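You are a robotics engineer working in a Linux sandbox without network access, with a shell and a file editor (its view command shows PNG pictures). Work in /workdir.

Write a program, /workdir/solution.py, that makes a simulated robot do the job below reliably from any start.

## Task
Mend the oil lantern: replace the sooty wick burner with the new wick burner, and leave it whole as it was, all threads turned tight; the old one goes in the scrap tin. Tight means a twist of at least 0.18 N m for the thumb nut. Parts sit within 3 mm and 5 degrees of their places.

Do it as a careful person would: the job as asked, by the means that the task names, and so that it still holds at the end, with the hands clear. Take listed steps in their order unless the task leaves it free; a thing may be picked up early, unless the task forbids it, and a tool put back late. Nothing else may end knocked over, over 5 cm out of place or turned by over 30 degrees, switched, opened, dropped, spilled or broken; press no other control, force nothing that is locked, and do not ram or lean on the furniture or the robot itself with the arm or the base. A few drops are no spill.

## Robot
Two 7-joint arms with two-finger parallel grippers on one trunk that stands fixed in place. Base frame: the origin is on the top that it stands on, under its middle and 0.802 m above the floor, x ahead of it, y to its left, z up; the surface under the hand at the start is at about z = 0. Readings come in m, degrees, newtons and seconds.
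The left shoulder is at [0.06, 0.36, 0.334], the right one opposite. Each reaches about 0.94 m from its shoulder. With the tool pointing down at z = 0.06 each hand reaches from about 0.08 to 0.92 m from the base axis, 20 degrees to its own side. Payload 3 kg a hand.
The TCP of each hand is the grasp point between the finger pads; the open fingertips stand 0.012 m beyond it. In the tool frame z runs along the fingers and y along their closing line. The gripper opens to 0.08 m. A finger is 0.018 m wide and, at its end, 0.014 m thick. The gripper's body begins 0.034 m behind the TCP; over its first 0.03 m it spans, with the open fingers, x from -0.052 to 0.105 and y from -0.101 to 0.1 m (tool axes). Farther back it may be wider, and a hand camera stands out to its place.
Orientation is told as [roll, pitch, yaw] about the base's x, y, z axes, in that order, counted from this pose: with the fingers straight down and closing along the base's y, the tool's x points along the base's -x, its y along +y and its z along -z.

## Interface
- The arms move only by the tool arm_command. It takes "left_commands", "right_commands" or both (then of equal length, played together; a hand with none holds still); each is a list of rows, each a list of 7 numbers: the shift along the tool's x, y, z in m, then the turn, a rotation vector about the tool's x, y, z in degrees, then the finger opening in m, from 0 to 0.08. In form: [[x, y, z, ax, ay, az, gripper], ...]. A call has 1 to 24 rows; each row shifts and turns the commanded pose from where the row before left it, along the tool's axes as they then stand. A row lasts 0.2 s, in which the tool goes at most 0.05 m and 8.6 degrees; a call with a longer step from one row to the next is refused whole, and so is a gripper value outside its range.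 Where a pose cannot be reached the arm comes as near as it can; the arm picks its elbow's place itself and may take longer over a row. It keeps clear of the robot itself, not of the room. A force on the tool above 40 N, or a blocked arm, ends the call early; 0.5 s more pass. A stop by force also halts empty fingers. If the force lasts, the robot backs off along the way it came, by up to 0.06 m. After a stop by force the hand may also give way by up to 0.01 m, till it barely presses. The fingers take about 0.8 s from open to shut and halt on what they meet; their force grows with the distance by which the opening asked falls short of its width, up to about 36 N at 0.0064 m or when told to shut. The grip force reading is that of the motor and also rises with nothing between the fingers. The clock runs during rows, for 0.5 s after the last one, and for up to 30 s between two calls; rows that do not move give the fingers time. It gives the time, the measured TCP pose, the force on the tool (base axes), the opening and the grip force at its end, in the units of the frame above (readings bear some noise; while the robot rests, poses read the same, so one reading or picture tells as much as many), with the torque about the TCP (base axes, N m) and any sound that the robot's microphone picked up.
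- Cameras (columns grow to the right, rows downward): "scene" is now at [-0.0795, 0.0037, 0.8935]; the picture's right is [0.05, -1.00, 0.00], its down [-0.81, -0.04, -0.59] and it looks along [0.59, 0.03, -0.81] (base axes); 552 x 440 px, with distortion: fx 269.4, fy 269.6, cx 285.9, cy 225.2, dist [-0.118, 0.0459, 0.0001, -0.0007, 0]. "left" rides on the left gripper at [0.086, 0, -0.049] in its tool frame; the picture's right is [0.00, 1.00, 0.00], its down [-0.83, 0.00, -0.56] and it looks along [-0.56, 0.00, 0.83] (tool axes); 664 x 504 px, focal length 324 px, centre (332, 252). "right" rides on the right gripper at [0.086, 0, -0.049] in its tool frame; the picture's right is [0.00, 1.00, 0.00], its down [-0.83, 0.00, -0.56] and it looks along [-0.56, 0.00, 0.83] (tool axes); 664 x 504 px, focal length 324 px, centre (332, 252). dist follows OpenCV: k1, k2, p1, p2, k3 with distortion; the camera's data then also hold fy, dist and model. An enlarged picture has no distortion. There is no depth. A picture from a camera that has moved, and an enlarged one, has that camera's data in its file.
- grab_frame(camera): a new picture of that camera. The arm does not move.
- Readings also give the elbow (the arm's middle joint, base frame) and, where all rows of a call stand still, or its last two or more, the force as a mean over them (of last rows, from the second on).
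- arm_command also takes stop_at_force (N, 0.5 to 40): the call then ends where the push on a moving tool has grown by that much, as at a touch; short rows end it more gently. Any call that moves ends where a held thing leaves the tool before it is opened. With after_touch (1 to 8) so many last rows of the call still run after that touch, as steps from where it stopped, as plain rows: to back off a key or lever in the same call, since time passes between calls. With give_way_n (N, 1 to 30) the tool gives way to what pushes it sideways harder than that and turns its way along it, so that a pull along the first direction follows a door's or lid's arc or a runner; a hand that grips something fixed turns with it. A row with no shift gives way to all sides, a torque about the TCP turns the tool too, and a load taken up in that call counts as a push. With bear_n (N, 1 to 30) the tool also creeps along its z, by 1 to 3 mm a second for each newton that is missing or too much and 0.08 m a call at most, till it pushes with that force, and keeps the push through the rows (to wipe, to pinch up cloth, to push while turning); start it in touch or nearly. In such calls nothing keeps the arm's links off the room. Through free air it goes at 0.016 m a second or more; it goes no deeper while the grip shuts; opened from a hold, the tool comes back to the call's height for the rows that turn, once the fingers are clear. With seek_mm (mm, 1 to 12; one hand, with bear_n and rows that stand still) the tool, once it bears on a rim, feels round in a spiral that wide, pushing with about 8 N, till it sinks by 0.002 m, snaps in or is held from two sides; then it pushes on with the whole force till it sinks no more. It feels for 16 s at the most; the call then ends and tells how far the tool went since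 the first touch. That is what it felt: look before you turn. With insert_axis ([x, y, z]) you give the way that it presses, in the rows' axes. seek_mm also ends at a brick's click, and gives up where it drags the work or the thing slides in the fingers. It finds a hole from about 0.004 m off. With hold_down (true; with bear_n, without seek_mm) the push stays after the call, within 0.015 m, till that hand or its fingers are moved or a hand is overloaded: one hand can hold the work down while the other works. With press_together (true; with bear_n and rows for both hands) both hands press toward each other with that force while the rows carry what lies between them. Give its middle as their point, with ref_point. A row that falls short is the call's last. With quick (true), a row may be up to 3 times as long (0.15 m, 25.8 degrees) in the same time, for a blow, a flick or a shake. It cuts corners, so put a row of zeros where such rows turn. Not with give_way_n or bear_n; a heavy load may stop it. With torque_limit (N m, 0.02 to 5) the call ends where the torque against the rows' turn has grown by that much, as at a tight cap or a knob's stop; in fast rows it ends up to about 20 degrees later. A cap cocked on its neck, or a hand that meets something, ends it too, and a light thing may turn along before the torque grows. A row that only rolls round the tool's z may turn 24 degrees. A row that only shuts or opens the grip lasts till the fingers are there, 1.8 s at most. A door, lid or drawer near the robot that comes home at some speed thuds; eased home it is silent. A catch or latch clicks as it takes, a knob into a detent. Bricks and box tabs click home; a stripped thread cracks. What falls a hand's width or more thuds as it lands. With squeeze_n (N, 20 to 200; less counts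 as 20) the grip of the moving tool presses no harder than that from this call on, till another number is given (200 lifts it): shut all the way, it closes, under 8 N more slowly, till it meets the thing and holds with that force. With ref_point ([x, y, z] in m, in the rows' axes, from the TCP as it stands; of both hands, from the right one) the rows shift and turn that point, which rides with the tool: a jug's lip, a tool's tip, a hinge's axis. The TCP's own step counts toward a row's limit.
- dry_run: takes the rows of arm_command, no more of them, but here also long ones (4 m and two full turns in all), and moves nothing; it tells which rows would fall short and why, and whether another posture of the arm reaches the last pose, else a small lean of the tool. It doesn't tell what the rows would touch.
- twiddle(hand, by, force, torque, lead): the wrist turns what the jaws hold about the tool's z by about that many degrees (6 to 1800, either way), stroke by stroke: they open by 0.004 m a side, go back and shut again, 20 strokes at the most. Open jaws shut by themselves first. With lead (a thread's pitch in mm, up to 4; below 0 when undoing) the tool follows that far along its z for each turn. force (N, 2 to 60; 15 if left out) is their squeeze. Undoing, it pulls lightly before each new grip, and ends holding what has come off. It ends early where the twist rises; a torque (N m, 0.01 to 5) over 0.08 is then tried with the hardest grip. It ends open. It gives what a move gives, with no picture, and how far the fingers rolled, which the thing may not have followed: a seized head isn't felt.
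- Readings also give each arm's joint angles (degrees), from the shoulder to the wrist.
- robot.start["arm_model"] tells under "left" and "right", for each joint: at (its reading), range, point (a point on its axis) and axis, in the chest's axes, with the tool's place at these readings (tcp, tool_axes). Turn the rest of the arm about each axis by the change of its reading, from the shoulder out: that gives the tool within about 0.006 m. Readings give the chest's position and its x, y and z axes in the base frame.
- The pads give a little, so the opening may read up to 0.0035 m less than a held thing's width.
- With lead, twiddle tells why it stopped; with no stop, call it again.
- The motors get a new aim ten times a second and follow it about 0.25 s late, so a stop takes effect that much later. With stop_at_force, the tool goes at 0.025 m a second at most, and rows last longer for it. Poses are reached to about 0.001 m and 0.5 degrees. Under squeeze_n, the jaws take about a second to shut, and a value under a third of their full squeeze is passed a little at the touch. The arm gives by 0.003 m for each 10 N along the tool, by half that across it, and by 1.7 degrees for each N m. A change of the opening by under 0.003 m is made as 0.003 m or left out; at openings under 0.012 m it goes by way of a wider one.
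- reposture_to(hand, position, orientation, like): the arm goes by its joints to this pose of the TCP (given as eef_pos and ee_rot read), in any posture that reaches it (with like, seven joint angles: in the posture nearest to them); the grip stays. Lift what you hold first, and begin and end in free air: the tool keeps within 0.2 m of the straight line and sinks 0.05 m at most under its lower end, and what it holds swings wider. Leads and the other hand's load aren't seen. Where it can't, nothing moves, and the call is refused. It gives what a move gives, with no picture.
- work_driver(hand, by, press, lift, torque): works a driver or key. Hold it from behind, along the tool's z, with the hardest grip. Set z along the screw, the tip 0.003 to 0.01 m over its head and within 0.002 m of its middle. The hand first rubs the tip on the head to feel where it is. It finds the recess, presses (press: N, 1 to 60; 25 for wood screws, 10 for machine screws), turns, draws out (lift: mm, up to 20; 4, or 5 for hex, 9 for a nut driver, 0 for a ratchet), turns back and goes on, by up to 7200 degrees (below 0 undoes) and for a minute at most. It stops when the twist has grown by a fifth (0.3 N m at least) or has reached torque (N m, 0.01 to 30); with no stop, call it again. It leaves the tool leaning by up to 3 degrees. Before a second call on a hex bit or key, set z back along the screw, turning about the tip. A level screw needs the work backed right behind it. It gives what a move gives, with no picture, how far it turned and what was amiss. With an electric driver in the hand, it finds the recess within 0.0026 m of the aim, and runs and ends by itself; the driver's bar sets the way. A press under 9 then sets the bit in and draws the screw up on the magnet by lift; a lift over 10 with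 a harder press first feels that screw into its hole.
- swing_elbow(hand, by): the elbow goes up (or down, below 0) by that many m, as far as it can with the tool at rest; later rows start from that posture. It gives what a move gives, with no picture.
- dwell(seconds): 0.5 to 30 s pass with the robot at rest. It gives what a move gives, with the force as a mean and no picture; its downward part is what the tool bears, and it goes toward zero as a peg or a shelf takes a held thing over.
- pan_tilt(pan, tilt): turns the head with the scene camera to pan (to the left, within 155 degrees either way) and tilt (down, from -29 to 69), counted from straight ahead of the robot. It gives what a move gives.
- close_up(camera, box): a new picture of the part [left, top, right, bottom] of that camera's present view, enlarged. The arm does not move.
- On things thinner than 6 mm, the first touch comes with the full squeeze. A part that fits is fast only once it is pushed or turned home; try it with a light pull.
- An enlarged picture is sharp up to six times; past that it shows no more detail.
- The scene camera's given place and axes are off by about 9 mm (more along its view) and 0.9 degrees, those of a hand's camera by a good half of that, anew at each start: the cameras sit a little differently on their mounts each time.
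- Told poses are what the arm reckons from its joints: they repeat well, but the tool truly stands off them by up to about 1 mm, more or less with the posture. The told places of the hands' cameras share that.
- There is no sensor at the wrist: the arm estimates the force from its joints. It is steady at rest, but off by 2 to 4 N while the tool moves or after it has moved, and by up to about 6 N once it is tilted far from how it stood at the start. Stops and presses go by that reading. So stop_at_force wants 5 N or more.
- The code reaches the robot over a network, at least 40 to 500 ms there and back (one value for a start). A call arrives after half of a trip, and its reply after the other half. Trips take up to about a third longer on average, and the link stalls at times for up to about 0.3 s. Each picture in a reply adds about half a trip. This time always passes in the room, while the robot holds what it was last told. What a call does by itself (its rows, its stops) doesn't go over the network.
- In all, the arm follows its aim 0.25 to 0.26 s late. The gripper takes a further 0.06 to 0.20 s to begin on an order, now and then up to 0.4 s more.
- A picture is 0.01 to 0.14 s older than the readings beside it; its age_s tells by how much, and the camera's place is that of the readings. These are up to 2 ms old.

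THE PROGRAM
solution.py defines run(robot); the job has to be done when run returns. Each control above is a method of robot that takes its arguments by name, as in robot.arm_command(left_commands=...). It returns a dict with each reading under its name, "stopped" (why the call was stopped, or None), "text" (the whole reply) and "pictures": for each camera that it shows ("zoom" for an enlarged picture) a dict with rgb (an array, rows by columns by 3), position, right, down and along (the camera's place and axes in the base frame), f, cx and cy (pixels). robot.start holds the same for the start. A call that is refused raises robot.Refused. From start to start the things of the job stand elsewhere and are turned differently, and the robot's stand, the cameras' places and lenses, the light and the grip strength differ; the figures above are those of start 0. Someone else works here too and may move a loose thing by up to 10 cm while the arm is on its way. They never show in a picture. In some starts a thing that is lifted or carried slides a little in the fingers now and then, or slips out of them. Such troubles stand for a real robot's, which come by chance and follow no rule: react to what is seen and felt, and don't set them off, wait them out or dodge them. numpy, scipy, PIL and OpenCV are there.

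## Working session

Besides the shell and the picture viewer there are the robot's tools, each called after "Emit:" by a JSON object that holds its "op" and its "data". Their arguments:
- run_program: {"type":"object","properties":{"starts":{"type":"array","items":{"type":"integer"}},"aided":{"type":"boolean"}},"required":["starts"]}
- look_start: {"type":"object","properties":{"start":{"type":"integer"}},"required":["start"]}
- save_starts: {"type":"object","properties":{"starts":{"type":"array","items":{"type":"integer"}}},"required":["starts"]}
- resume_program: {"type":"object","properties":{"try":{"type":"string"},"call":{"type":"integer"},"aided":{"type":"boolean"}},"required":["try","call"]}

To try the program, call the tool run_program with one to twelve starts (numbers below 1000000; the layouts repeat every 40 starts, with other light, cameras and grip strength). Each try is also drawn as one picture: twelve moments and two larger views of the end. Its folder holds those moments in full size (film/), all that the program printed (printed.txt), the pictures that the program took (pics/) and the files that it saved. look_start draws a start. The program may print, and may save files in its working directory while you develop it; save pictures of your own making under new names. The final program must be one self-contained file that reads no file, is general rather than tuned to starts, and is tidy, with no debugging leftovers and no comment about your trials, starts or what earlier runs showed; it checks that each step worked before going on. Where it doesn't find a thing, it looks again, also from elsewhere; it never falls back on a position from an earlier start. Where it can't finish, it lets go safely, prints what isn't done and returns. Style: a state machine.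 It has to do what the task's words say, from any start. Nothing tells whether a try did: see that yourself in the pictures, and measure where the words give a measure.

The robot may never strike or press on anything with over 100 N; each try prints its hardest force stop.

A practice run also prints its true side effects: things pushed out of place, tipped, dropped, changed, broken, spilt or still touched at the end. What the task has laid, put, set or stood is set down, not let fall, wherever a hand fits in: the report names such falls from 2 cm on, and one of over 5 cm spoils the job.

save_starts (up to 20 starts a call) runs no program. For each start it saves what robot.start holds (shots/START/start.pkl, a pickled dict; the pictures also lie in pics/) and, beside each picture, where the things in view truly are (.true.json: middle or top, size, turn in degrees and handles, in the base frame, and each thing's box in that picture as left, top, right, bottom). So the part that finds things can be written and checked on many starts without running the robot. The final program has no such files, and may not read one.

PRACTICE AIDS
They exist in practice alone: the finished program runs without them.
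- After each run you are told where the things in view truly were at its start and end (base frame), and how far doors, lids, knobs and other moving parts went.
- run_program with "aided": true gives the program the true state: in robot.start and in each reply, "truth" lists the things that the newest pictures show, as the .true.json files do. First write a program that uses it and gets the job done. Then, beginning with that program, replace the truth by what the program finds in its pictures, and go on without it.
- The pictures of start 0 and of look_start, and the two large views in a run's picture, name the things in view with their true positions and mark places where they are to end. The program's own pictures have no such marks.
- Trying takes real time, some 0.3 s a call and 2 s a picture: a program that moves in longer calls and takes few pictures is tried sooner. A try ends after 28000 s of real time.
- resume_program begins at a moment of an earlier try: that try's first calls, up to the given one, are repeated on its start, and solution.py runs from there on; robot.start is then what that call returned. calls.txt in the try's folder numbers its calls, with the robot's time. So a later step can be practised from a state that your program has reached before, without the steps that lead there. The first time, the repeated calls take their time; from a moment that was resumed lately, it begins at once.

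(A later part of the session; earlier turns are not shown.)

```bash
cd /workdir/dev; ls; wc -l core.py; sed -n 1,420p core.py
```

```text
core.py
core_021.py
core_028.py
core_031.py
dims.py
dims2.py
dims3.py
dims4.py
ex.sh
hook.py
inj.py
lg.sh
lh.py
mk.sh
mounts.pkl
off.py
ov.py
rc.py
res.py
st.py
st2.py
t1.py
t2.py
t3.py
t4.py
t5.py
t6.py
t7.py
t8.py
t9.py
t_survey.py
tz.py
tz2.py
util.py
vis0.py
x1.py
x2.py
x3.py
1378 core.py
"""Mend the oil lantern: take it apart, swap its wick burner, and put it together again.

The right arm does the work and its hand camera guides it: things are found by fitting the outlines
of their known shapes to the pictures. Lengths are in metres and angles in degrees. A pose is a 4 x 4
matrix; that of a thing lies at the middle of its foot, that of the hand is upright while the fingers
point down, with x the way the camera looks and y along the closing line.
"""
from collections import Counter, namedtuple
from enum import Enum, auto
from functools import lru_cache
from itertools import product
from typing import NamedTuple

import cv2
import numpy as np
from numpy.linalg import inv, norm
from scipy.ndimage import gaussian_filter1d
from scipy.spatial.transform import Rotation


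class Setback(Exception):
    """A step did not work, so the task in hand has to be taken up afresh."""


# ---------------------------------------------------------------------------------------- geometry

def rigid(shift=(0, 0, 0), turn=(0, 0, 0)):
    pose = np.eye(4)
    pose[:3, :3] = Rotation.from_rotvec(turn, degrees=True).as_matrix()
    pose[:3, 3] = shift
    return pose


def stance(position, yaw=0.0, pitch=0.0, roll=0.0):
    pose = rigid(position)
    pose[:3, :3] = Rotation.from_euler("xyz", (roll, pitch, yaw), degrees=True).as_matrix()
    return pose


def angles(pose):
    """Yaw, pitch and roll, with the yaw counted along the wrist's range of travel."""
    roll, pitch, yaw = Rotation.from_matrix(pose[:3, :3]).as_euler("xyz", degrees=True)
    return np.array([(yaw + 125) % 360 - 125, pitch, roll])


def coordinates(pose):
    return np.r_[pose[:3, 3], angles(pose)]


def yaw_of(pose):
    return angles(pose)[0]


def tilt_of(pose):
    return np.degrees(np.arccos(np.clip(pose[2, 2], -1, 1)))


def heading_of(vector):
    return np.degrees(np.arctan2(vector[1], vector[0]))


def raised(pose, height):
    return rigid((0, 0, height)) @ pose


def carry(pose, points):
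    return np.asarray(points) @ pose[:3, :3].T + pose[:3, 3]


def unit(angle):
    return np.stack([np.cos(np.radians(angle)), np.sin(np.radians(angle))], -1)


def ticks(reach, step):
    return np.arange(-round(reach / step), round(reach / step) + 1) * step


def lattice(xs, ys, zs=(0.0,)):
    return np.stack(np.meshgrid(xs, ys, zs), -1).reshape(-1, 3)


# ------------------------------------------------------------------------------------------ shapes
# A shape is a list of convex parts. A part's cue names what sets it off from its surroundings
# ("-" for the lack of it, None for a part that only hides others); a flat mark is not solid.
# Of an arc, only the stretch of outline counts that faces up (1) or down (-1) the shape's axis.

Part = namedtuple("Part", "points cue solid arc", defaults=(True, 0))


def lathe(cue, *profile, x=0.0, arc=0):
    ring = unit(np.arange(0, 360, 7.5))
    points = [np.c_[ring * radius + (x, 0), np.full(len(ring), z)] for radius, z in profile]
    return Part(np.vstack(points), cue, len(profile) > 1, arc)


def block(cue, half_x, half_y, low, high, rounding=0.0):
    corners = lattice((rounding - half_x, half_x - rounding), (rounding - half_y, half_y - rounding), (low, high))
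    if rounding:
        corners = np.vstack([corners + (*rounding * way, 0) for way in unit(np.arange(0, 360, 30))])
    return Part(corners, cue)


def placed(shape, pose, seen=True):
    parts = [part._replace(points=carry(pose, part.points)) for part in shape]
    return parts if seen else [Part(part.points, None) for part in parts]


def points_of(shape, pose):
    return carry(pose, np.vstack([part.points for part in shape]))


def lowest(shape, pose):
    return points_of(shape, pose)[:, 2].min()


LEVEL = 0.01  # top of the work board
DECK, RING_TOP, POST_TOP, PLATE_TOP, STUD_TOP = 0.04, 0.0483, 0.1412, 0.1452, 0.156
POST_X, BASE_RADIUS, KNOB_RADIUS = 0.052, 0.0677, 0.0195
THREAD_LENGTH, THREAD_PITCH = 0.006, 0.001
TIN_FLOOR, TIN_RIM = 0.004, 0.03
TIN_HALF, BOARD_HALF = np.array([0.065, 0.05]), np.array([0.185, 0.45])

BOARD = [block("grey", *BOARD_HALF, -0.001, 0.0)]
TIN = [block("red", *TIN_HALF, 0.0, TIN_RIM, rounding=0.01)]
FRAME = [lathe("green", (BASE_RADIUS, 0.028), (0.058, DECK)), lathe("-light", (0.0283, RING_TOP))]
FRAME += [lathe("green", (0.00495, DECK), (0.00495, POST_TOP), x=x) for x in (-POST_X, POST_X)]
SOCKET = [lathe("light", (0.0151, 0.0503)), lathe("-light", (0.0112, 0.0503))]


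def stud(foot, x):
    return lathe("-green", (0.00295, foot), (0.00295, STUD_TOP - 0.001), (0.002, STUD_TOP), x=x)


def burner(body, wick):
    return [lathe(body, (0.0104, 0.0), (0.0104, 0.01)),
            lathe(body, (0.0159, 0.0101), (0.0159, 0.0257), (0.005, 0.0336)),
            lathe(wick, (0.0042, 0.0336), (0.0042, 0.0455))]


class Kind(NamedTuple):
    shape: list
    radius: float
    height: float
    grip: float  # height of the TCP over the foot
    width: float  # opening of the fingers while they hold it
    gap: float  # opening of the fingers to take it
    lead_in: float  # how far it drops from the brink of its seat
    sure: float  # least quality of a fit that counts as seeing it
    squeeze: float = 200


NUT = Kind([lathe("gold", (0.0055, 0.0), (0.0055, 0.004)), lathe("gold", (0.0125, 0.004), (0.0125, 0.0152)),
            lathe("light", (0.0125, 0.0152), arc=-1), lathe("-light", (0.00325, 0.0152)), lathe("-light", (0.00325, 0.0))],
           radius=0.013, height=0.015, grip=0.017, width=0.0245, gap=0.036, lead_in=0.004, sure=0.4)
HOOD = Kind([block("green", 0.06585, 0.02885, 0.0, 0.004),
             lathe(None, (0.016, 0.0041), (KNOB_RADIUS, 0.028), (KNOB_RADIUS, 0.033), (0.008, 0.038))],
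            radius=0.072, height=0.039, grip=0.0275, width=0.037, gap=0.052, lead_in=0.015, sure=0.45)
CHIMNEY = Kind([lathe("glass", (0.0275, 0.0), arc=-1), lathe("-glass", (0.0245, 0.0), arc=1),
                lathe("-glass", (0.0275, 0.1), arc=-1), lathe("glass", (0.0275, 0.1), arc=1),
                lathe(None, (0.0275, 0.0), (0.0275, 0.1))._replace(solid=False)],
               radius=0.028, height=0.1, grip=0.091, width=0.055, gap=0.08, lead_in=0.009, sure=0.22, squeeze=20)
NEW_BURNER = Kind(burner("gold", "-gold"),
                  radius=0.016, height=0.046, grip=0.0235, width=0.0305, gap=0.048, lead_in=0.01, sure=0.35)
OLD_BURNER = NEW_BURNER._replace(shape=burner("soot", "soot"), sure=0.25)


def resting(kind, place, tilt, heading):
    """The pose of a thing that rests on this place, with its top leaning toward the heading."""
    pose = stance((0, 0, 0), heading, tilt) @ rigid((0, 0, -kind.height / 2), (0, 0, 90))
    return rigid(place) @ raised(pose, -lowest(kind.shape, pose))


# ------------------------------------------------------------------------------------------ vision

LENS = (-0.086, 0, 0.049)  # in the hand's frame
CUES = {
    "gold": lambda r, g, b, v: np.clip(np.minimum(1.5 * g - 0.5 * r - b, r - b) / v / 0.3, 0, 1),
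    "green": lambda r, g, b, v: np.clip((g - np.maximum(r, b)) / v / 0.12, 0, 1),
    "red": lambda r, g, b, v: np.clip((r - 2 * g + b) / v / 0.4, 0, 1),
    "grey": lambda r, g, b, v: np.clip(1.4 - (v - 0.08 - np.minimum(np.minimum(r, g), b)) / v / 0.25, 0, 1),
    "glass": lambda r, g, b, v: np.clip((2 * g - r - b) / v / 0.07, -0.3, 3),
    "soot": lambda r, g, b, v: np.clip((0.75 - v) / 0.3, 0, 1) * np.clip(1.5 - abs(2 * g - r - b) / v / 0.15, 0, 1),
    "light": lambda r, g, b, v: np.log(v) / 0.5,
}


def sample(image, pixels):
    pixels = pixels.astype(np.float32)
    return cv2.remap(image, pixels[..., 0], pixels[..., 1], cv2.INTER_LINEAR, borderMode=cv2.BORDER_REPLICATE)


def grey_of(picture):
    """The colour that the camera gives to the grey board."""
    colours = picture["rgb"][:2 * len(picture["rgb"]) // 3].reshape(-1, 3).astype(float)
    top = colours.max(1)
    plain = (top - colours.min(1) < 0.2 * top) & (top > np.median(top)) & (top < 252)
    return np.median(colours[plain] if plain.any() else colours, 0)


class Hull:
    """The outline of a convex part in a picture."""

    def __init__(self, pixels):
        self.order = cv2.convexHull(pixels.astype(np.float32), returnPoints=False).ravel()
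        self.corners = pixels[self.order]
        sides = np.roll(self.corners, -1, 0) - self.corners
        self.lengths = norm(sides, axis=1) + 1e-9
        self.normals = sides[:, ::-1] * (1, -1) / self.lengths[:, None]

    def covers(self, pixels):
        return (pixels @ self.normals.T - (self.corners * self.normals).sum(1)).max(1) < 2

    def spread(self, points):
        """Points of the part, evenly spread along this outline, with their normals in the picture."""
        ends = np.cumsum(self.lengths)
        count = int(np.clip(ends[-1] / 4, 12, 150))
        along = (np.arange(count) + 0.5) * ends[-1] / count
        side = np.searchsorted(ends, along)
        share = ((ends[side] - along) / self.lengths[side])[:, None]
        corners = points[self.order]
        return share * corners[side] + (1 - share) * np.roll(corners, -1, 0)[side], self.normals[side]


class View:
    """A picture with its camera. Screens are the outlines of things close in front of the lens."""

    def __init__(self, picture, hand, mount, grey):
        self.hand = hand
        self.told = rigid(carry(hand, LENS))
        axes = np.column_stack([picture[name] for name in ("right", "down", "along")])
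        self.told[:3, :3] = Rotation.from_matrix(axes).as_matrix()
        self.camera = self.told @ mount
        self.focal = picture["f"]
        self.centre = np.array([picture["cx"], picture["cy"]]) - 0.5
        self.rgb = (picture["rgb"] / grey).astype(np.float32)
        self.size = np.array(self.rgb.shape[1::-1])
        self.screens = []
        self.cues = {}

    def local(self, points):
        return (points - self.camera[:3, 3]) @ self.camera[:3, :3]

    def pixels(self, points):
        local = self.local(points)
        return self.centre + self.focal * local[..., :2] / np.maximum(local[..., 2:], 0.01)

    def screen(self, points):
        self.screens.append(Hull(self.pixels(points)))

    def shows(self, pixels):
        shown = ((pixels > 3) & (pixels < self.size - 4)).all(1)
        for hull in self.screens:
            shown &= ~hull.covers(pixels)
        return shown

    def cue(self, name, blur=0.7):
        if (name, blur) not in self.cues:
            if name.startswith("-"):
                image = -self.cue(name[1:], blur)
            elif blur > 0.7:
                image = cv2.GaussianBlur(self.cue(name), (0, 0), blur)
            else:
                r, g, b = cv2.split(cv2.GaussianBlur(self.rgb, (0, 0), blur))
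                image = CUES[name](r, g, b, np.maximum(np.maximum(r, g), b) + 0.08)
            self.cues[name, blur] = image
        return self.cues[name, blur]

    def outline(self, shape, pose):
        """Yields the cue, points and picture normals of each stretch of outline that should show."""
        hulls = [Hull(self.pixels(carry(pose, part.points))) for part in shape]
        eye_height = (inv(pose) @ self.camera)[2, 3]
        for part, hull in zip(shape, hulls):
            if part.cue is None:
                continue
            points, normals = hull.spread(part.points)
            pixels = self.pixels(carry(pose, points))
            shown = self.shows(pixels)
            if part.arc:
                way = self.pixels(carry(pose, points + (0, 0, 0.001 * part.arc))) - pixels
                shown &= (way * normals).sum(1) > 0.35 * norm(way, axis=1)
            for other, other_hull in zip(shape, hulls):
                if other.solid and other is not part:
                    heights, z = other.points[:, 2], points[:, 2]
                    in_front = np.where(eye_height > z, heights.max() - z, z - heights.min()) > 1e-4
                    shown &= ~(other_hull.covers(pixels) & (in_front | (other.cue == part.cue)))
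            if shown.any():
                yield part.cue, points[shown], normals[shown]

    def edges(self, cue, pixels, normals, span):
        """How far along each normal the best edge with that cue lies, and whether there is one."""
        steps = ticks(span + 3, 0.5)
        lines = pixels[:, None] + steps[:, None] * normals[:, None]
        level = sample(self.cue(cue), lines)
        if cue.endswith("glass"):
            slope = -gaussian_filter1d(level, 3, axis=1, order=1)
        else:
            slope = norm(gaussian_filter1d(sample(self.rgb, lines), 1.4, axis=1, order=1), axis=2)
        before, here, after, offsets = slope[:, 4:-6], slope[:, 5:-5], slope[:, 6:-4], steps[5:-5]
        fall = level[:, :-10] - level[:, 10:]
        is_edge = (here >= before) & (here > after) & (fall > 0.25)
        score = is_edge * np.minimum(fall, 0.8) * np.sqrt(abs(here)) / (1 + (offsets / span) ** 2)
        best = np.arange(len(pixels)), score.argmax(1)
        bend = np.minimum(before[best] - 2 * here[best] + after[best], -1e-9)
        return offsets[best[1]] + 0.25 * np.clip((before[best] - after[best]) / bend, -1, 1), score[best] > 0

    def contrast(self, shape, pose, shifts, blur):
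        """How well the shape stands out from the picture at each of these shifts of its pose, 0 to 1."""
        total, count = np.zeros(len(shifts)), 10
        for cue, points, normals in self.outline(shape, pose):
            pixels = self.pixels(carry(pose, points[::2]) + shifts[:, None])
            image, step = self.cue(cue, blur), 1.5 * blur * normals[::2]
            total += np.clip(2 * (sample(image, pixels - step) - sample(image, pixels + step)), 0, 1).sum(1)
            count += len(step)
        return total / count


# Slack is how far a fit may shift and turn a pose along and about its own axes.
STANDING = (0.02, 0.02, 0, 0, 0, 0)
TURNING = (0.02, 0.02, 0, 0, 0, 10)
RISING = (0.02, 0.02, 0.02, 0, 0, 0)
FREE = (0.02, 0.02, 0.02, 15, 15, 15)
FIXED = (0, 0, 0, 0, 0, 0)

Sighting = namedtuple("Sighting", "pose quality")


def fit(views, shape, pose, slack, spans=(8, 5, 3, 2), mount_slack=FIXED):
    """Fits the shape's outline to the edges in the views; the quality is the share of it that meets one.

    With mount_slack, the place of the camera on the hand is fitted too and the views are put right.
    """
    scale = np.r_[slack, mount_slack] * np.tile(np.repeat((1, np.pi / 180), 3), 2)
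    gone = np.zeros(12)
    for span in spans:
        slopes, misses, count = [np.zeros((0, 12))], [np.zeros(0)], 10
        for view in views:
            for cue, points, normals in view.outline(shape, pose):
                world = carry(pose, points)
                offsets, seen = view.edges(cue, view.pixels(world), normals, span)
                local = view.local(world)
                depth = local[:, 2:]
                pull = view.focal / depth * np.c_[normals, -(normals * local[:, :2] / depth).sum(1)]
                own = pull @ view.camera[:3, :3].T @ pose[:3, :3]
                slopes.append(np.c_[own, np.cross(points, own), -pull, -np.cross(local, pull)][seen] * scale)
                misses.append(offsets[seen])
                count += len(points)
        slopes, misses = np.vstack(slopes), np.concatenate(misses)
        step = np.zeros(12)
        for width in (span, span / 2, span / 4, span / 4):
            weighted = slopes.T / (1 + ((misses - slopes @ step) / width) ** 2) ** 2 / span
            step = np.linalg.solve(weighted @ slopes + np.eye(12), weighted @ misses - gone)
        gone += step
        change = step * scale
        pose = pose @ rigid(change[:3], np.degrees(change[3:6]))
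        for view in views:
            view.camera = view.camera @ rigid(change[6:9], np.degrees(change[9:]))
    return Sighting(pose, np.sum(abs(misses - slopes @ step) < 1.2) / count)


def locate(views, shape, guesses, shifts, slack, blur=3, tries=4, avoid=(), credible=lambda pose: True):
    """Tries every guess at every shift, except at the places to avoid, and fits from the likeliest."""
    ranked = []
    for guess in guesses:
        scores = sum(view.contrast(shape, guess, shifts, blur) for view in views)
        for place in avoid:
            scores[norm(points_of(shape, guess).mean(0) + shifts - place, axis=1) < 0.022] = 0
        ranked.append((scores.max(), rigid(shifts[scores.argmax()]) @ guess))
    ranked.sort(key=lambda entry: -entry[0])
    fits = [fit(views, shape, pose, slack, (4 * blur, 2 * blur, 4, 3, 2)) for _, pose in ranked[:tries]]
    return max((Sighting(pose, quality * credible(pose)) for pose, quality in fits), key=lambda seen: seen.quality)


def search(views, shape, places, yaws=None, blur=3):
    """Seeks an upright shape within 0.05 m of any of these places."""
    guesses = [stance(place, yaw) for place in places for yaw in ((0,) if yaws is None else yaws)]
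    offsets = ticks(0.05, blur / 700)
    return locate(views, shape, guesses, lattice(offsets, offsets), STANDING if yaws is None else TURNING, blur)


# --------------------------------------------------------------------------------------------- arm

TOOL_AXES = np.array([-1, 1, -1])
FULLY_OPEN = 0.08


class Hand:
    """Moves one hand, and keeps count of the pose that it was last told to take (its aim)."""

    def __init__(self, robot, side):
        self.robot, self.side, self.reply = robot, side, robot.start
        self.aim = self.pose
        self.gap = FULLY_OPEN
        self.rows = []

    def reading(self, name):
        return np.array(self.reply[f"{self.side}_{name}"])

    @property
    def pose(self):
        return stance(self.reading("eef_pos"), *self.reading("ee_rot")[::-1])

    @property
    def width(self):
        return float(self.reading("width"))

    def row(self, shift=(0, 0, 0), turn=(0, 0, 0)):
        shift, turn = np.round(shift, 4), np.round(turn, 2)
        self.rows.append([*map(float, shift * TOOL_AXES), *map(float, turn * TOOL_AXES), self.gap])
        self.aim = self.aim @ rigid(shift, turn)

    def row_to(self, pose):
        step = inv(self.aim) @ pose
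        self.row(step[:3, 3], Rotation.from_matrix(step[:3, :3]).as_rotvec(degrees=True))

    def send(self, **options):
        """Plays the rows that were lined up; tells whether the call was stopped."""
        rows, self.rows = self.rows, []
        self.reply = self.robot.arm_command(**{f"{self.side}_commands": rows}, **options)
        stopped = self.reply["stopped"]
        if stopped and "row's line" in stopped:
```

```bash
cd /workdir/dev; sed -n 420,900p core.py
```

```text
        if stopped and "row's line" in stopped:
            self.aim[2, 3] = self.pose[2, 3]
        elif stopped:
            self.aim = self.pose
        return bool(stopped)

    def move(self, target, pace=0.04, **options):
        """Goes straight to the target, easing in and out; tells whether it fell short.

        Half of what the hand misses its aim by is made good in the next move.
        """
        for _ in range(5):
            start = coordinates(self.aim)
            way = coordinates(target) - start
            count = max(norm(way[:3]) / pace, norm(way[3:]) / 7.5)
            part = 1 / max(np.ceil(count / 19), 1)
            shares = np.r_[1, 2, np.full(int(count * part), 3), 2, 1] if count > 0.5 else np.ones(1)
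            for share in np.cumsum(shares) / shares.sum():
                point = start + share * part * way
                self.row_to(stance(point[:3], *point[3:]))
            self.row()
            if self.send(**options):
                return True
            miss = coordinates(self.pose) - coordinates(self.aim)
            arrived = norm(miss[:3]) < 0.002 and norm(miss[3:]) < 1.5
            point = coordinates(self.aim) + (0.5 if arrived else 1) * miss
            self.aim = stance(point[:3], *point[3:])
            if arrived and part == 1:
                return False
        return True

    def press(self, depth, force):
        """Feels its way straight down; tells whether it met anything."""
        count = int(np.clip(depth / 0.0015, 1, 22))
        for _ in range(count):
            self.row_to(raised(self.aim, -depth / count))
        self.row()
        return self.send(stop_at_force=force)

    def grip(self, gap, **options):
        self.gap = gap
        self.row()
        self.row()
        self.send(**options)
        return self.width

    def roll(self, angle, step=22.5):
        count = int(np.ceil(abs(angle) / step - 1e-6))
        for _ in range(count):
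            self.row(turn=(0, 0, angle / count))
        self.row()


@lru_cache
def hand_points(gap):
    """Points on the outside of the hand and the wrist, in the hand's frame."""
    finger = ((0, -0.012), (0.018, -0.012), (0.032, 0.008), (0.048, 0.024))
    fingers = [(x, side * (gap / 2 + y), z) for x in (-0.009, 0.009) for side in (-1, 1) for y, z in finger]
    body = lattice((-0.032, 0, 0.032), ticks(0.104, 0.013), (0.034, 0.08))
    spine = [(x, y, z) for x, z in ((-0.105, 0.056), (-0.09, 0.047), (-0.07, 0.036), (-0.05, 0.034), (0.052, 0.05))
             for y in (-0.022, 0, 0.022)]
    wrist = [(*0.06 * way, z) for way in unit(np.arange(0, 360, 20)) for z in (0.11, 0.15, 0.19, 0.23, 0.27)]
    return np.vstack([fingers, body, spine, wrist])


def finger_faces(gap):
    """The sides of the two fingers that face the camera, in the hand's frame."""
    face = np.array([(0, -0.012), (0.014, -0.012), (0.07, 0.04), (0.03, 0.04), (0, 0.012)]) + (gap / 2, 0)
    return [np.c_[np.full(len(face), -0.009), face * (side, 1)] for side in (-1, 1)]


# ------------------------------------------------------------------------------------------- bench

REACH = 0.77  # from the shoulder, with the fingers straight down and the elbow well up
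WRIST = 0.21  # behind the TCP
STROKE = 90  # of the wrist on a nut
PITCHES = np.arange(-33, 58, 3)  # at which the hand stays clear of the board ...
LOWEST_GRIP = 0.017  # ... with the TCP this far above it
CLUTTER_TOP = LEVEL + 0.011
AIRSPACE = BOARD_HALF + (0.14, 0.08)  # over and round the board, free of furniture


def best_pitch(grasp):
    """The pitch of the hand at which a thing held like this is best set down, and what is then amiss.

    Upright is best, on its side comes next, and upside down is the worst that is stable.
    """
    tilts = np.array([tilt_of(stance((0, 0, 0), pitch=pitch) @ grasp) for pitch in PITCHES])
    amiss = np.min([2 * abs(tilts - stable) + 0.45 * stable for stable in (0, 90, 180)], 0) + 0.05 * abs(PITCHES)
    return PITCHES[amiss.argmin()], amiss.min()


class Thing:
    """A part of the lantern, with its seat there."""

    def __init__(self, name, kind, seat, fitted=True):
        self.name, self.kind, self.seat, self.fitted = name, kind, rigid(seat), fitted
        self.pose = None  # where it was last seen off its seat
        self.spot = None  # where it is to be parked
        self.rise = 0.0  # how far a nut has come up its stud
        self.astray = False  # it may lie anywhere and any way up


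class Bench:
    """What is known of the things on the work board, and of the room that they leave the hand."""

    def __init__(self, shoulder):
        self.shoulder = shoulder
        self.board = self.lantern = self.tin = None
        self.clutter = np.zeros((0, 2))  # places on the board that are not bare
        self.blocked = []  # poses that the hand did not get to
        self.nuts = [Thing(f"{which} thumb nut", NUT, (x, 0, PLATE_TOP))
                     for which, x in (("first", -POST_X), ("second", POST_X))]
        self.hood = Thing("hood", HOOD, (0, 0, POST_TOP))
        self.chimney = Thing("chimney", CHIMNEY, (0, 0, DECK))
        self.old = Thing("sooty burner", OLD_BURNER, (0, 0, DECK))
        self.new = Thing("new burner", NEW_BURNER, (0, 0, DECK), fitted=False)
        self.things = [*self.nuts, self.hood, self.chimney, self.old, self.new]

    def all_over(self, margin=0.0):
        return carry(self.board, lattice(np.arange(-0.15 - margin, 0.2 + margin, 0.1), ticks(0.4 + margin, 0.1)))

    def seat_of(self, thing):
        return self.lantern @ raised(thing.seat, thing.rise)

    def pose_of(self, thing):
        return self.seat_of(thing) if thing.fitted else thing.pose

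    def lantern_shape(self):
        shape = FRAME + ([] if self.old.fitted or self.new.fitted else SOCKET)
        for nut in self.nuts:
            if not nut.fitted:
                shape.append(stud(PLATE_TOP if self.hood.fitted else POST_TOP, nut.seat[0, 3]))
        for thing in self.things:
            if thing.fitted:
                shape += placed(thing.kind.shape, raised(thing.seat, thing.rise), thing not in (self.old, self.chimney))
        return shape

    def lantern_top(self):
        return LEVEL + (POST_TOP + HOOD.height if self.hood.fitted else STUD_TOP)

    def ways_to_lie(self, thing, places, tilts):
        """Poses in which a fallen thing may have come to rest: at these places, or on the lantern."""
        ledges = carry(self.lantern, lattice((-0.04, 0.04), (0,), (DECK + 0.004, PLATE_TOP)))
        return [resting(thing.kind, place, tilt, heading) for place in (*places, *ledges) for tilt in tilts
                for heading in np.arange(0, 360, 15 if thing.kind.height > 0.05 or thing is self.hood else 30)
                if tilt % 180 or not heading or (thing is self.hood and heading < 180)]

    def could_rest(self, thing, pose):
        """Whether a thing at this pose would neither be sunk in what bears it nor float."""
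        middle, bottom = points_of(thing.kind.shape, pose).mean(0), lowest(thing.kind.shape, pose)
        floor = LEVEL * (abs(carry(inv(self.board), middle)[:2]) < BOARD_HALF - 0.02).all()
        return bottom > floor - 0.004 and (bottom < LEVEL + TIN_RIM or norm((middle - self.lantern[:3, 3])[:2]) < 0.08)

    def is_seated(self, thing):
        off = inv(self.lantern @ thing.seat) @ thing.pose
        square = abs(off[1, 0]) < 0.1 or thing is not self.hood
        return square and tilt_of(off) < 8 and norm(off[:2, 3]) < 0.003 and off[2, 3] < 0.003 + THREAD_LENGTH * (thing.kind is NUT)

    def is_in_tin(self, thing):
        middle = carry(inv(self.tin) @ thing.pose, (0, 0, thing.kind.height / 2))
        return (abs(middle[:2]) < TIN_HALF - 0.01).all()

    def stands_free(self, thing):
        """Whether the thing stands upright on the board where the hand can take it from straight above."""
        foot = thing.pose[:3, 3]
        hand = stance(foot + (0, 0, thing.kind.grip), self.pick_yaw(thing))
        return tilt_of(thing.pose) < 12 and abs(foot[2] - LEVEL) < 0.003 and self.clearance(hand, thing) > 0.004

    def obstacles(self, but):
        """Upright cylinders, as x, y, top and radius, round everything but one thing."""
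        rim = [(x, y) for x in ticks(TIN_HALF[0], 0.013) for y in (-TIN_HALF[1], TIN_HALF[1])]
        rim += [(x, y) for x in (-TIN_HALF[0], TIN_HALF[0]) for y in ticks(TIN_HALF[1], 0.0125)]
        found = [(self.tin, (x, y, TIN_RIM), 0.007) for x, y in rim]
        found += [(self.lantern, (0, 0, DECK), BASE_RADIUS), (self.lantern, (0, 0, RING_TOP), 0.032)]
        found += [(self.lantern, (x, 0, STUD_TOP), 0.006) for x in (-POST_X, POST_X)]
        for thing in self.things:
            if thing is not but:
                pose, kind = self.pose_of(thing), thing.kind
                found.append((pose, (0, 0, kind.height), KNOB_RADIUS if thing is self.hood else kind.radius))
                if thing is self.hood:
                    found += [(pose, (x, y, 0.004), 0.017) for x in ticks(0.052, 0.026) for y in (-0.015, 0.015)]
        near = norm(self.clutter - self.pose_of(but)[:2, 3], axis=1) < 0.07
        return np.array([(*carry(pose, top), radius) for pose, top, radius in found]
                        + [(x, y, CLUTTER_TOP, 0.0035) for x, y in self.clutter[near]])

    def forearm_points(self, pose):
        """Points round the end of the forearm, which stands off the hand's axis toward the shoulder."""
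        wrist, axis = carry(pose, (0, 0, WRIST)), pose[:3, 2]
        back = np.r_[self.shoulder - wrist[:2], 0]
        back -= (back @ axis) * axis
        return wrist + 0.088 * back / norm(back) + 0.05 * lattice((-1, 1), (-1, 1), (-1, 1))

    def clearance(self, pose, thing, obstacles=None):
        """The room that the open hand has at this pose, within the arm's reach.

        Whatever stands between the board and the robot counts as a steep slope. Beyond the board's
        airspace, and where the hand was stopped before, there is little room.
        """
        obstacles = self.obstacles(thing) if obstacles is None else obstacles
        points = np.vstack([carry(pose, hand_points(thing.kind.gap)), self.forearm_points(pose)])
        aside = norm(points[:, None, :2] - obstacles[:, :2], axis=2) - obstacles[:, 3]
        above = points[:, None, 2] - obstacles[:, 2]
        local = carry(inv(self.board), points)
        inside = (AIRSPACE - abs(np.c_[local[:, 0].clip(0), local[:, 1]])).min()
        marks = lattice((-0.1, 0), (-0.05, 0.05), (0, WRIST))
        return min(np.maximum(aside, 10 * above).min(), 0.005 + max(inside, 0.05 * inside),
                   *(0.1 * abs(carry(pose, marks) - carry(other, marks)).max() - 0.003 for other in self.blocked),
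                   np.maximum((abs(local[:, :2]) - BOARD_HALF).max(1), 10 * local[:, 2]).min(),
                   (local[:, 0] + BOARD_HALF[0] + 0.03 + 0.4 * local[:, 2]).min(),
                   REACH + 0.01 - norm(carry(pose, (0, 0, WRIST))[:2] - self.shoulder))

    def bearing(self, place):
        return heading_of(place[:2] - self.shoulder)

    def within_wrist(self, place, yaws, sweep=0):
        """Those of these yaws, and of their opposites, that the wrist can take at this place."""
        low, high = max(self.bearing(place) - 105, -115) + sweep, min(self.bearing(place) + 195, 225) - sweep
        return [yaw for yaw in np.add.outer(yaws, (-360, -180, 0, 180, 360)).ravel() if low <= yaw <= high]

    def best_yaw(self, foot, thing, yaws=None, sweep=0):
        """The yaw that suits the wrist and leaves the upright hand most room."""
        bearing, place, obstacles = self.bearing(foot), np.add(foot, (0, 0, thing.kind.grip)), self.obstacles(thing)
        return max(self.within_wrist(foot, bearing + ticks(80, 10) if yaws is None else yaws, sweep),
                   key=lambda yaw: min(self.clearance(stance(place, yaw), thing, obstacles), 0.025) - 2e-5 * abs(yaw - bearing))

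    def pick_yaw(self, thing):
        return self.best_yaw(thing.pose[:3, 3], thing, [yaw_of(thing.pose) + 90] if thing is self.hood else None)

    def seat_yaw(self, thing):
        """The yaw at which the hand gets at a thing on the lantern, past the posts and the knob."""
        turns = (90,) if thing is self.hood else (0,) if thing.kind is NUT else (-35, 35)
        return self.best_yaw(self.seat_of(thing)[:3, 3], thing, yaw_of(self.lantern) + np.array(turns),
                             sweep=STROKE / 2 * (thing.kind is NUT))

    def leaning(self, place, yaw):
        """A pose of the hand, with the fingers leaning outward where it cannot get there upright."""
        away = place[:2] - self.shoulder
        lean = np.clip((norm(away) - REACH + 0.01) * 250, 0, 30)
        return rigid(place, lean * np.r_[away[1], -away[0], 0] / norm(away)) @ stance((0, 0, 0), yaw)

    def way_to_take(self, thing):
        """The pose of the hand round a thing however it lies, if there is room for one.

        The closing line is level, and square to the thing's axis if that can be. The more of its fall
        can be undone with that grip, the better.
        """
        pose, kind, obstacles = thing.pose, thing.kind, self.obstacles(thing)
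        place = carry(pose, (0, 0, kind.grip))
        place[2] = max(place[2], lowest(kind.shape, pose) + LOWEST_GRIP)
        ways = []
        for yaw in self.within_wrist(place, heading_of(pose[:3, 2]) + np.arange(0, 180, 10)):
            askew = abs(unit(yaw + 90) @ pose[:2, 2])
            if thing is self.hood:
                askew += abs(unit(yaw + 90) @ pose[:2, 1])
            if askew < (1.01 if kind is NUT else 0.4):
                for pitch, lift in product((-33, -15, 0, 15, 30, 45), (0, 0.008)):
                    hand = stance(place + (0, 0, lift), yaw, pitch)
                    room = min(self.clearance(hand @ rigid((0, 0, back)), thing, obstacles) for back in (0, 0.025, 0.05))
                    amiss = abs(pitch) if thing is self.old else best_pitch(inv(hand) @ pose)[1] + 0.1 * abs(pitch)
                    amiss += 100 * askew + 0.02 * abs(yaw - self.bearing(place)) + 3e3 * lift
                    ways.append((amiss + 3e4 * max(0.005 - room, 0), room, hand))
        _, room, hand = min(ways, key=lambda way: way[0], default=(0, -1, None))
        if room < -0.004:
            raise Setback(f"there is no room to take the {thing.name}")
        return hand

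    def open_cells(self, thing):
        """Places on the board, and how much room to spare this thing and the hand round it would have there."""
        cells = carry(self.board, lattice(np.arange(0.09 - BOARD_HALF[0], BOARD_HALF[0] - 0.05, 0.01), ticks(0.4, 0.01)))
        xy, own = cells[:, :2], thing.kind
        taken = [(self.lantern[:2, 3], BASE_RADIUS, STUD_TOP), (self.tin[:2, 3], norm(TIN_HALF), TIN_RIM)]
        taken += [(pose[:2, 3], 0.02, 0) for pose in self.blocked]
        for other in self.things:
            place = other.spot if other.fitted else other.pose[:3, 3]
            if other is not thing and place is not None:
                taken.append((place[:2], other.kind.radius, other.kind.height))
        room = np.minimum(REACH - 0.02 - norm(xy - self.shoulder, axis=1),
                          (BOARD_HALF - abs(carry(inv(self.board), cells)[:, :2])).min(1) - own.radius - 0.025)
        for place, radius, height in taken:
            apart = max(radius + own.radius + 0.04, (0.12 + radius) * (height > 0.05), (0.12 + own.radius) * (own.height > 0.05))
            room = np.minimum(room, norm(xy - place, axis=1) - apart)
        if len(self.clutter):
            room = np.minimum(room, norm(xy[:, None] - self.clutter, axis=2).min(1) - own.radius - 0.03)
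        return cells, room

    def free_spot(self, thing):
        cells, room = self.open_cells(thing)
        return cells[np.argmax(np.minimum(room, 0.005) - 0.02 * norm(cells - self.lantern[:3, 3], axis=1))]

    def way_to_stand(self, thing, grasp):
        """The pose of the hand that sets a stray thing down in the open.

        The thing comes upright if this grip allows it, else it is laid with room for a grip that will.
        """
        pitch = best_pitch(grasp)[0]
        top = (stance((0, 0, 0), pitch=pitch) @ grasp)[:3, 2]
        leans = [(0, pitch)] + [(heading_of(-top), PITCHES[0])] * int(top[2] < 0.5)
        cells, room = self.open_cells(thing)
        obstacles, ways = self.obstacles(thing), []
        for index in np.argsort(-room)[:1200:13]:
            place, bearing = cells[index] + (0, 0, thing.kind.grip + 0.002), self.bearing(cells[index])
            for turn in np.arange(-90, 91 if abs(pitch) > 35 else 181, 30):
                spare = min(self.clearance(stance(place, bearing + turn + aside, lean), thing, obstacles) for aside, lean in leans)
                in_range = (turn + leans[-1][0] + 100) % 360 < 290
                merit = in_range + min(spare, 0.02) + 0.3 * min(room[index], 0.03) - 1e-5 * abs(turn)
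                ways.append((merit, stance(place, bearing + turn, pitch)))
        return max(ways, key=lambda way: way[0])[1]


# --------------------------------------------------------------------------------------------- job

class State(Enum):
    SURVEY = auto()
    CALIBRATE = auto()
    TAKE_STOCK = auto()
    NEXT_TASK = auto()
    UNSCREW = auto()
    TAKE_OFF = auto()
    PICK_UP = auto()
    PARK = auto()
    SCRAP = auto()
    FIT = auto()
    SCREW_DOWN = auto()
    TIGHTEN = auto()
    INSPECT = auto()
    FIND_LANTERN = auto()
    HUNT = auto()
    RETRIEVE = auto()
    STAND_UP = auto()
    TURN_BACK = auto()
    GIVE_UP = auto()
    WITHDRAW = auto()
    DONE = auto()


Task = namedtuple("Task", "thing goal")

SURVEY_PLACES = [(0.47, -0.33, 0.42), (0.47, -0.15, 0.42), (0.47, 0.03, 0.42)]
IDLE_PLACE = (0.42, 0.47, 0.42)  # of the left hand
PECKS = [(*0.00045 * np.sqrt(k) * unit(137.5 * k), 0) for k in range(14)]
TIGHT = 0.2  # N m
MAX_VISITS = 10  # to one state, for one task
MAX_SETBACKS = 40


class Job:
    """The state machine. Each state is the method of that name, and gives the state to go on with."""

    def __init__(self, robot):
        self.robot = robot
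        self.hand = Hand(robot, "right")
        self.bench = bench = Bench(np.add(robot.start["chest position"], robot.start["arm_model"]["right"]["point"][0])[:2])
        self.mount, self.grey = np.eye(4), np.full(3, 180.0)
        self.overview, self.offsets, self.false_leads = [], [], []
        self.held, self.grasp = None, None
        self.first_yaw, self.lantern_lost = None, False
        self.visits, self.setbacks = Counter(), 0
        self.tasks = [Task(thing, State.PARK) for thing in (*bench.nuts, bench.hood, bench.chimney)]
        self.tasks += [Task(bench.old, State.SCRAP)]
        self.tasks += [Task(thing, State.FIT) for thing in (bench.new, bench.chimney, bench.hood, *bench.nuts)]

    def run(self):
        state = State.SURVEY
        while state is not State.DONE:
            self.visits[state] += state is not State.NEXT_TASK
            if self.visits[state] > MAX_VISITS:
                state = State.DONE if state is State.WITHDRAW else State.GIVE_UP
                continue
            try:
                state = getattr(self, state.name.lower())()
            except (Setback, self.robot.Refused) as trouble:
                print(f"{state.name}: {trouble}")
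                state = self.after_setback(state)

    def after_setback(self, state):
        self.hand.rows, self.hand.aim = [], self.hand.pose
        self.setbacks += 1
        if state is State.WITHDRAW:
            return state
        if self.setbacks > MAX_SETBACKS:
            return State.GIVE_UP
        return State.SURVEY if self.bench.tin is None else State.NEXT_TASK

    def task_done(self):
        self.tasks.pop(0)
        self.visits.clear()
        self.false_leads, self.bench.blocked = [], []
        return State.NEXT_TASK

    # ---- looking

    def look(self):
        """Takes a picture. The camera's told place is rid of its steady offset from the arm's readings."""
        picture = self.robot.grab_frame(camera="right")["pictures"]["right"]
        self.offsets.append(picture["position"] - carry(self.hand.pose, LENS))
        hand = rigid(self.offsets[-1] - np.median(self.offsets, 0)) @ self.hand.pose
        view = View(picture, hand, self.mount, self.grey)
        for face in finger_faces(self.hand.width):
            view.screen(carry(hand, face))
        return view

    def look_at(self, place, yaw):
        """Takes a picture of a place from a little way off, at this yaw."""
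        self.travel(self.bench.leaning(np.r_[place[:2] - 0.06 * unit(yaw), self.travel_height()], yaw))
        return self.look()

    def look_around(self, place, turn=0):
        return [self.look_at(place, self.bench.bearing(place) + turn + side) for side in (-70, 40, 150)]

    def look_over_table(self):
        views = []
        for place in sorted(SURVEY_PLACES, key=lambda place: norm(place - self.hand.aim[:3, 3])):
            self.travel(stance(place))
            views.append(self.look())
        return views

    def see_lantern(self, view):
        """Brings the lantern's pose up to date; tells how far it was off."""
        shape, before = self.bench.lantern_shape(), self.bench.lantern
        seen = fit([view], shape, before, TURNING, spans=(4, 3, 2))
        if seen.quality < 0.6:
            guesses = [before @ stance((0, 0, 0), turn) for turn in ticks(20, 4)]
            other = locate([view], shape, guesses, lattice(ticks(0.02, 0.002), ticks(0.02, 0.002)), TURNING, blur=2)
            seen = max(seen, other, key=lambda sighting: sighting.quality)
        if seen.quality < 0.36:
            self.lantern_lost = True
            raise Setback("the lantern is not where it was")
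        self.bench.lantern = seen.pose
        return norm((seen.pose - before)[:2, 3])

    def see_held(self, view):
        """Measures how the held thing sits in the fingers, then screens it off in the view."""
        thing, hand = self.held, view.hand
        shifts = lattice(ticks(0.006, 0.001), (0,), ticks(0.009, 0.001)) @ hand[:3, :3].T
        slack = np.array((0.001, 0.005, 0.005, 3, 1, 3) if thing.kind is HOOD else (0.005, 0.001, 0.005, 0.3, 2, 0))
        seen = locate([view], thing.kind.shape, [hand @ self.grasp], shifts, slack * (1, 1, 1, 0, 0, 1), blur=2)
        guesses = [hand @ stance((0, 0, 0), yaw, pitch) @ self.grasp
                   for pitch in ticks(21, 3) for yaw in ticks(28 * (thing.kind is HOOD), 4)]
        swung = locate([view], thing.kind.shape, guesses, shifts, slack, blur=2, tries=6)
        if swung.quality > seen.quality + 0.08:
            seen = swung
        if seen.quality < max(thing.kind.sure, 0.3):
            thing.astray = True
            raise Setback(f"cannot make out the {thing.name} in the fingers")
        self.grasp = inv(hand) @ seen.pose
        for part in thing.kind.shape:
            view.screen(carry(seen.pose, part.points))

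    def see_standing(self, thing, view):
        """Brings the pose of a loose, upright thing up to date; tells how far it was off."""
        before = thing.pose
        seen = search([view], thing.kind.shape, [before[:3, 3]], yaw_of(before) + ticks(20, 10) if thing.kind is HOOD else None)
        if seen.quality < thing.kind.sure:
            thing.astray = True
            raise Setback(f"the {thing.name} does not stand where it should")
        thing.pose = seen.pose
        return norm((seen.pose - before)[:2, 3])

    def see_seated(self, thing, views):
        """Measures a thing on its seat; gives its pose."""
        seen = fit(views, thing.kind.shape, self.bench.seat_of(thing), RISING, (10, 6, 3, 2))
        if seen.quality < 0.75 * thing.kind.sure:
            thing.pose, thing.fitted, thing.astray = self.bench.seat_of(thing), False, True
            raise Setback(f"cannot make out the {thing.name} on its seat")
        if thing.kind is NUT:
            thing.rise = seen.pose[2, 3] - (self.bench.lantern @ thing.seat)[2, 3]
        return seen.pose

    def see_fallen(self, thing, views, places, tilts):
        """Seeks a thing any way up, at these places and on the lantern, but not where its like are known to be."""
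        cue = thing.kind.shape[0].cue
        shape = [part._replace(cue=part.cue or cue) for part in thing.kind.shape]
        avoid = [points_of(other.kind.shape, self.bench.pose_of(other)).mean(0) for other in self.bench.things
                 if other is not thing and other.kind.shape[0].cue == cue]
        offsets = ticks(0.05, 0.004)
        return locate(views, shape, self.bench.ways_to_lie(thing, places, tilts), lattice(offsets, offsets), FREE,
                      tries=24, avoid=avoid + self.false_leads, credible=lambda pose: self.bench.could_rest(thing, pose))

    # ---- moving
```

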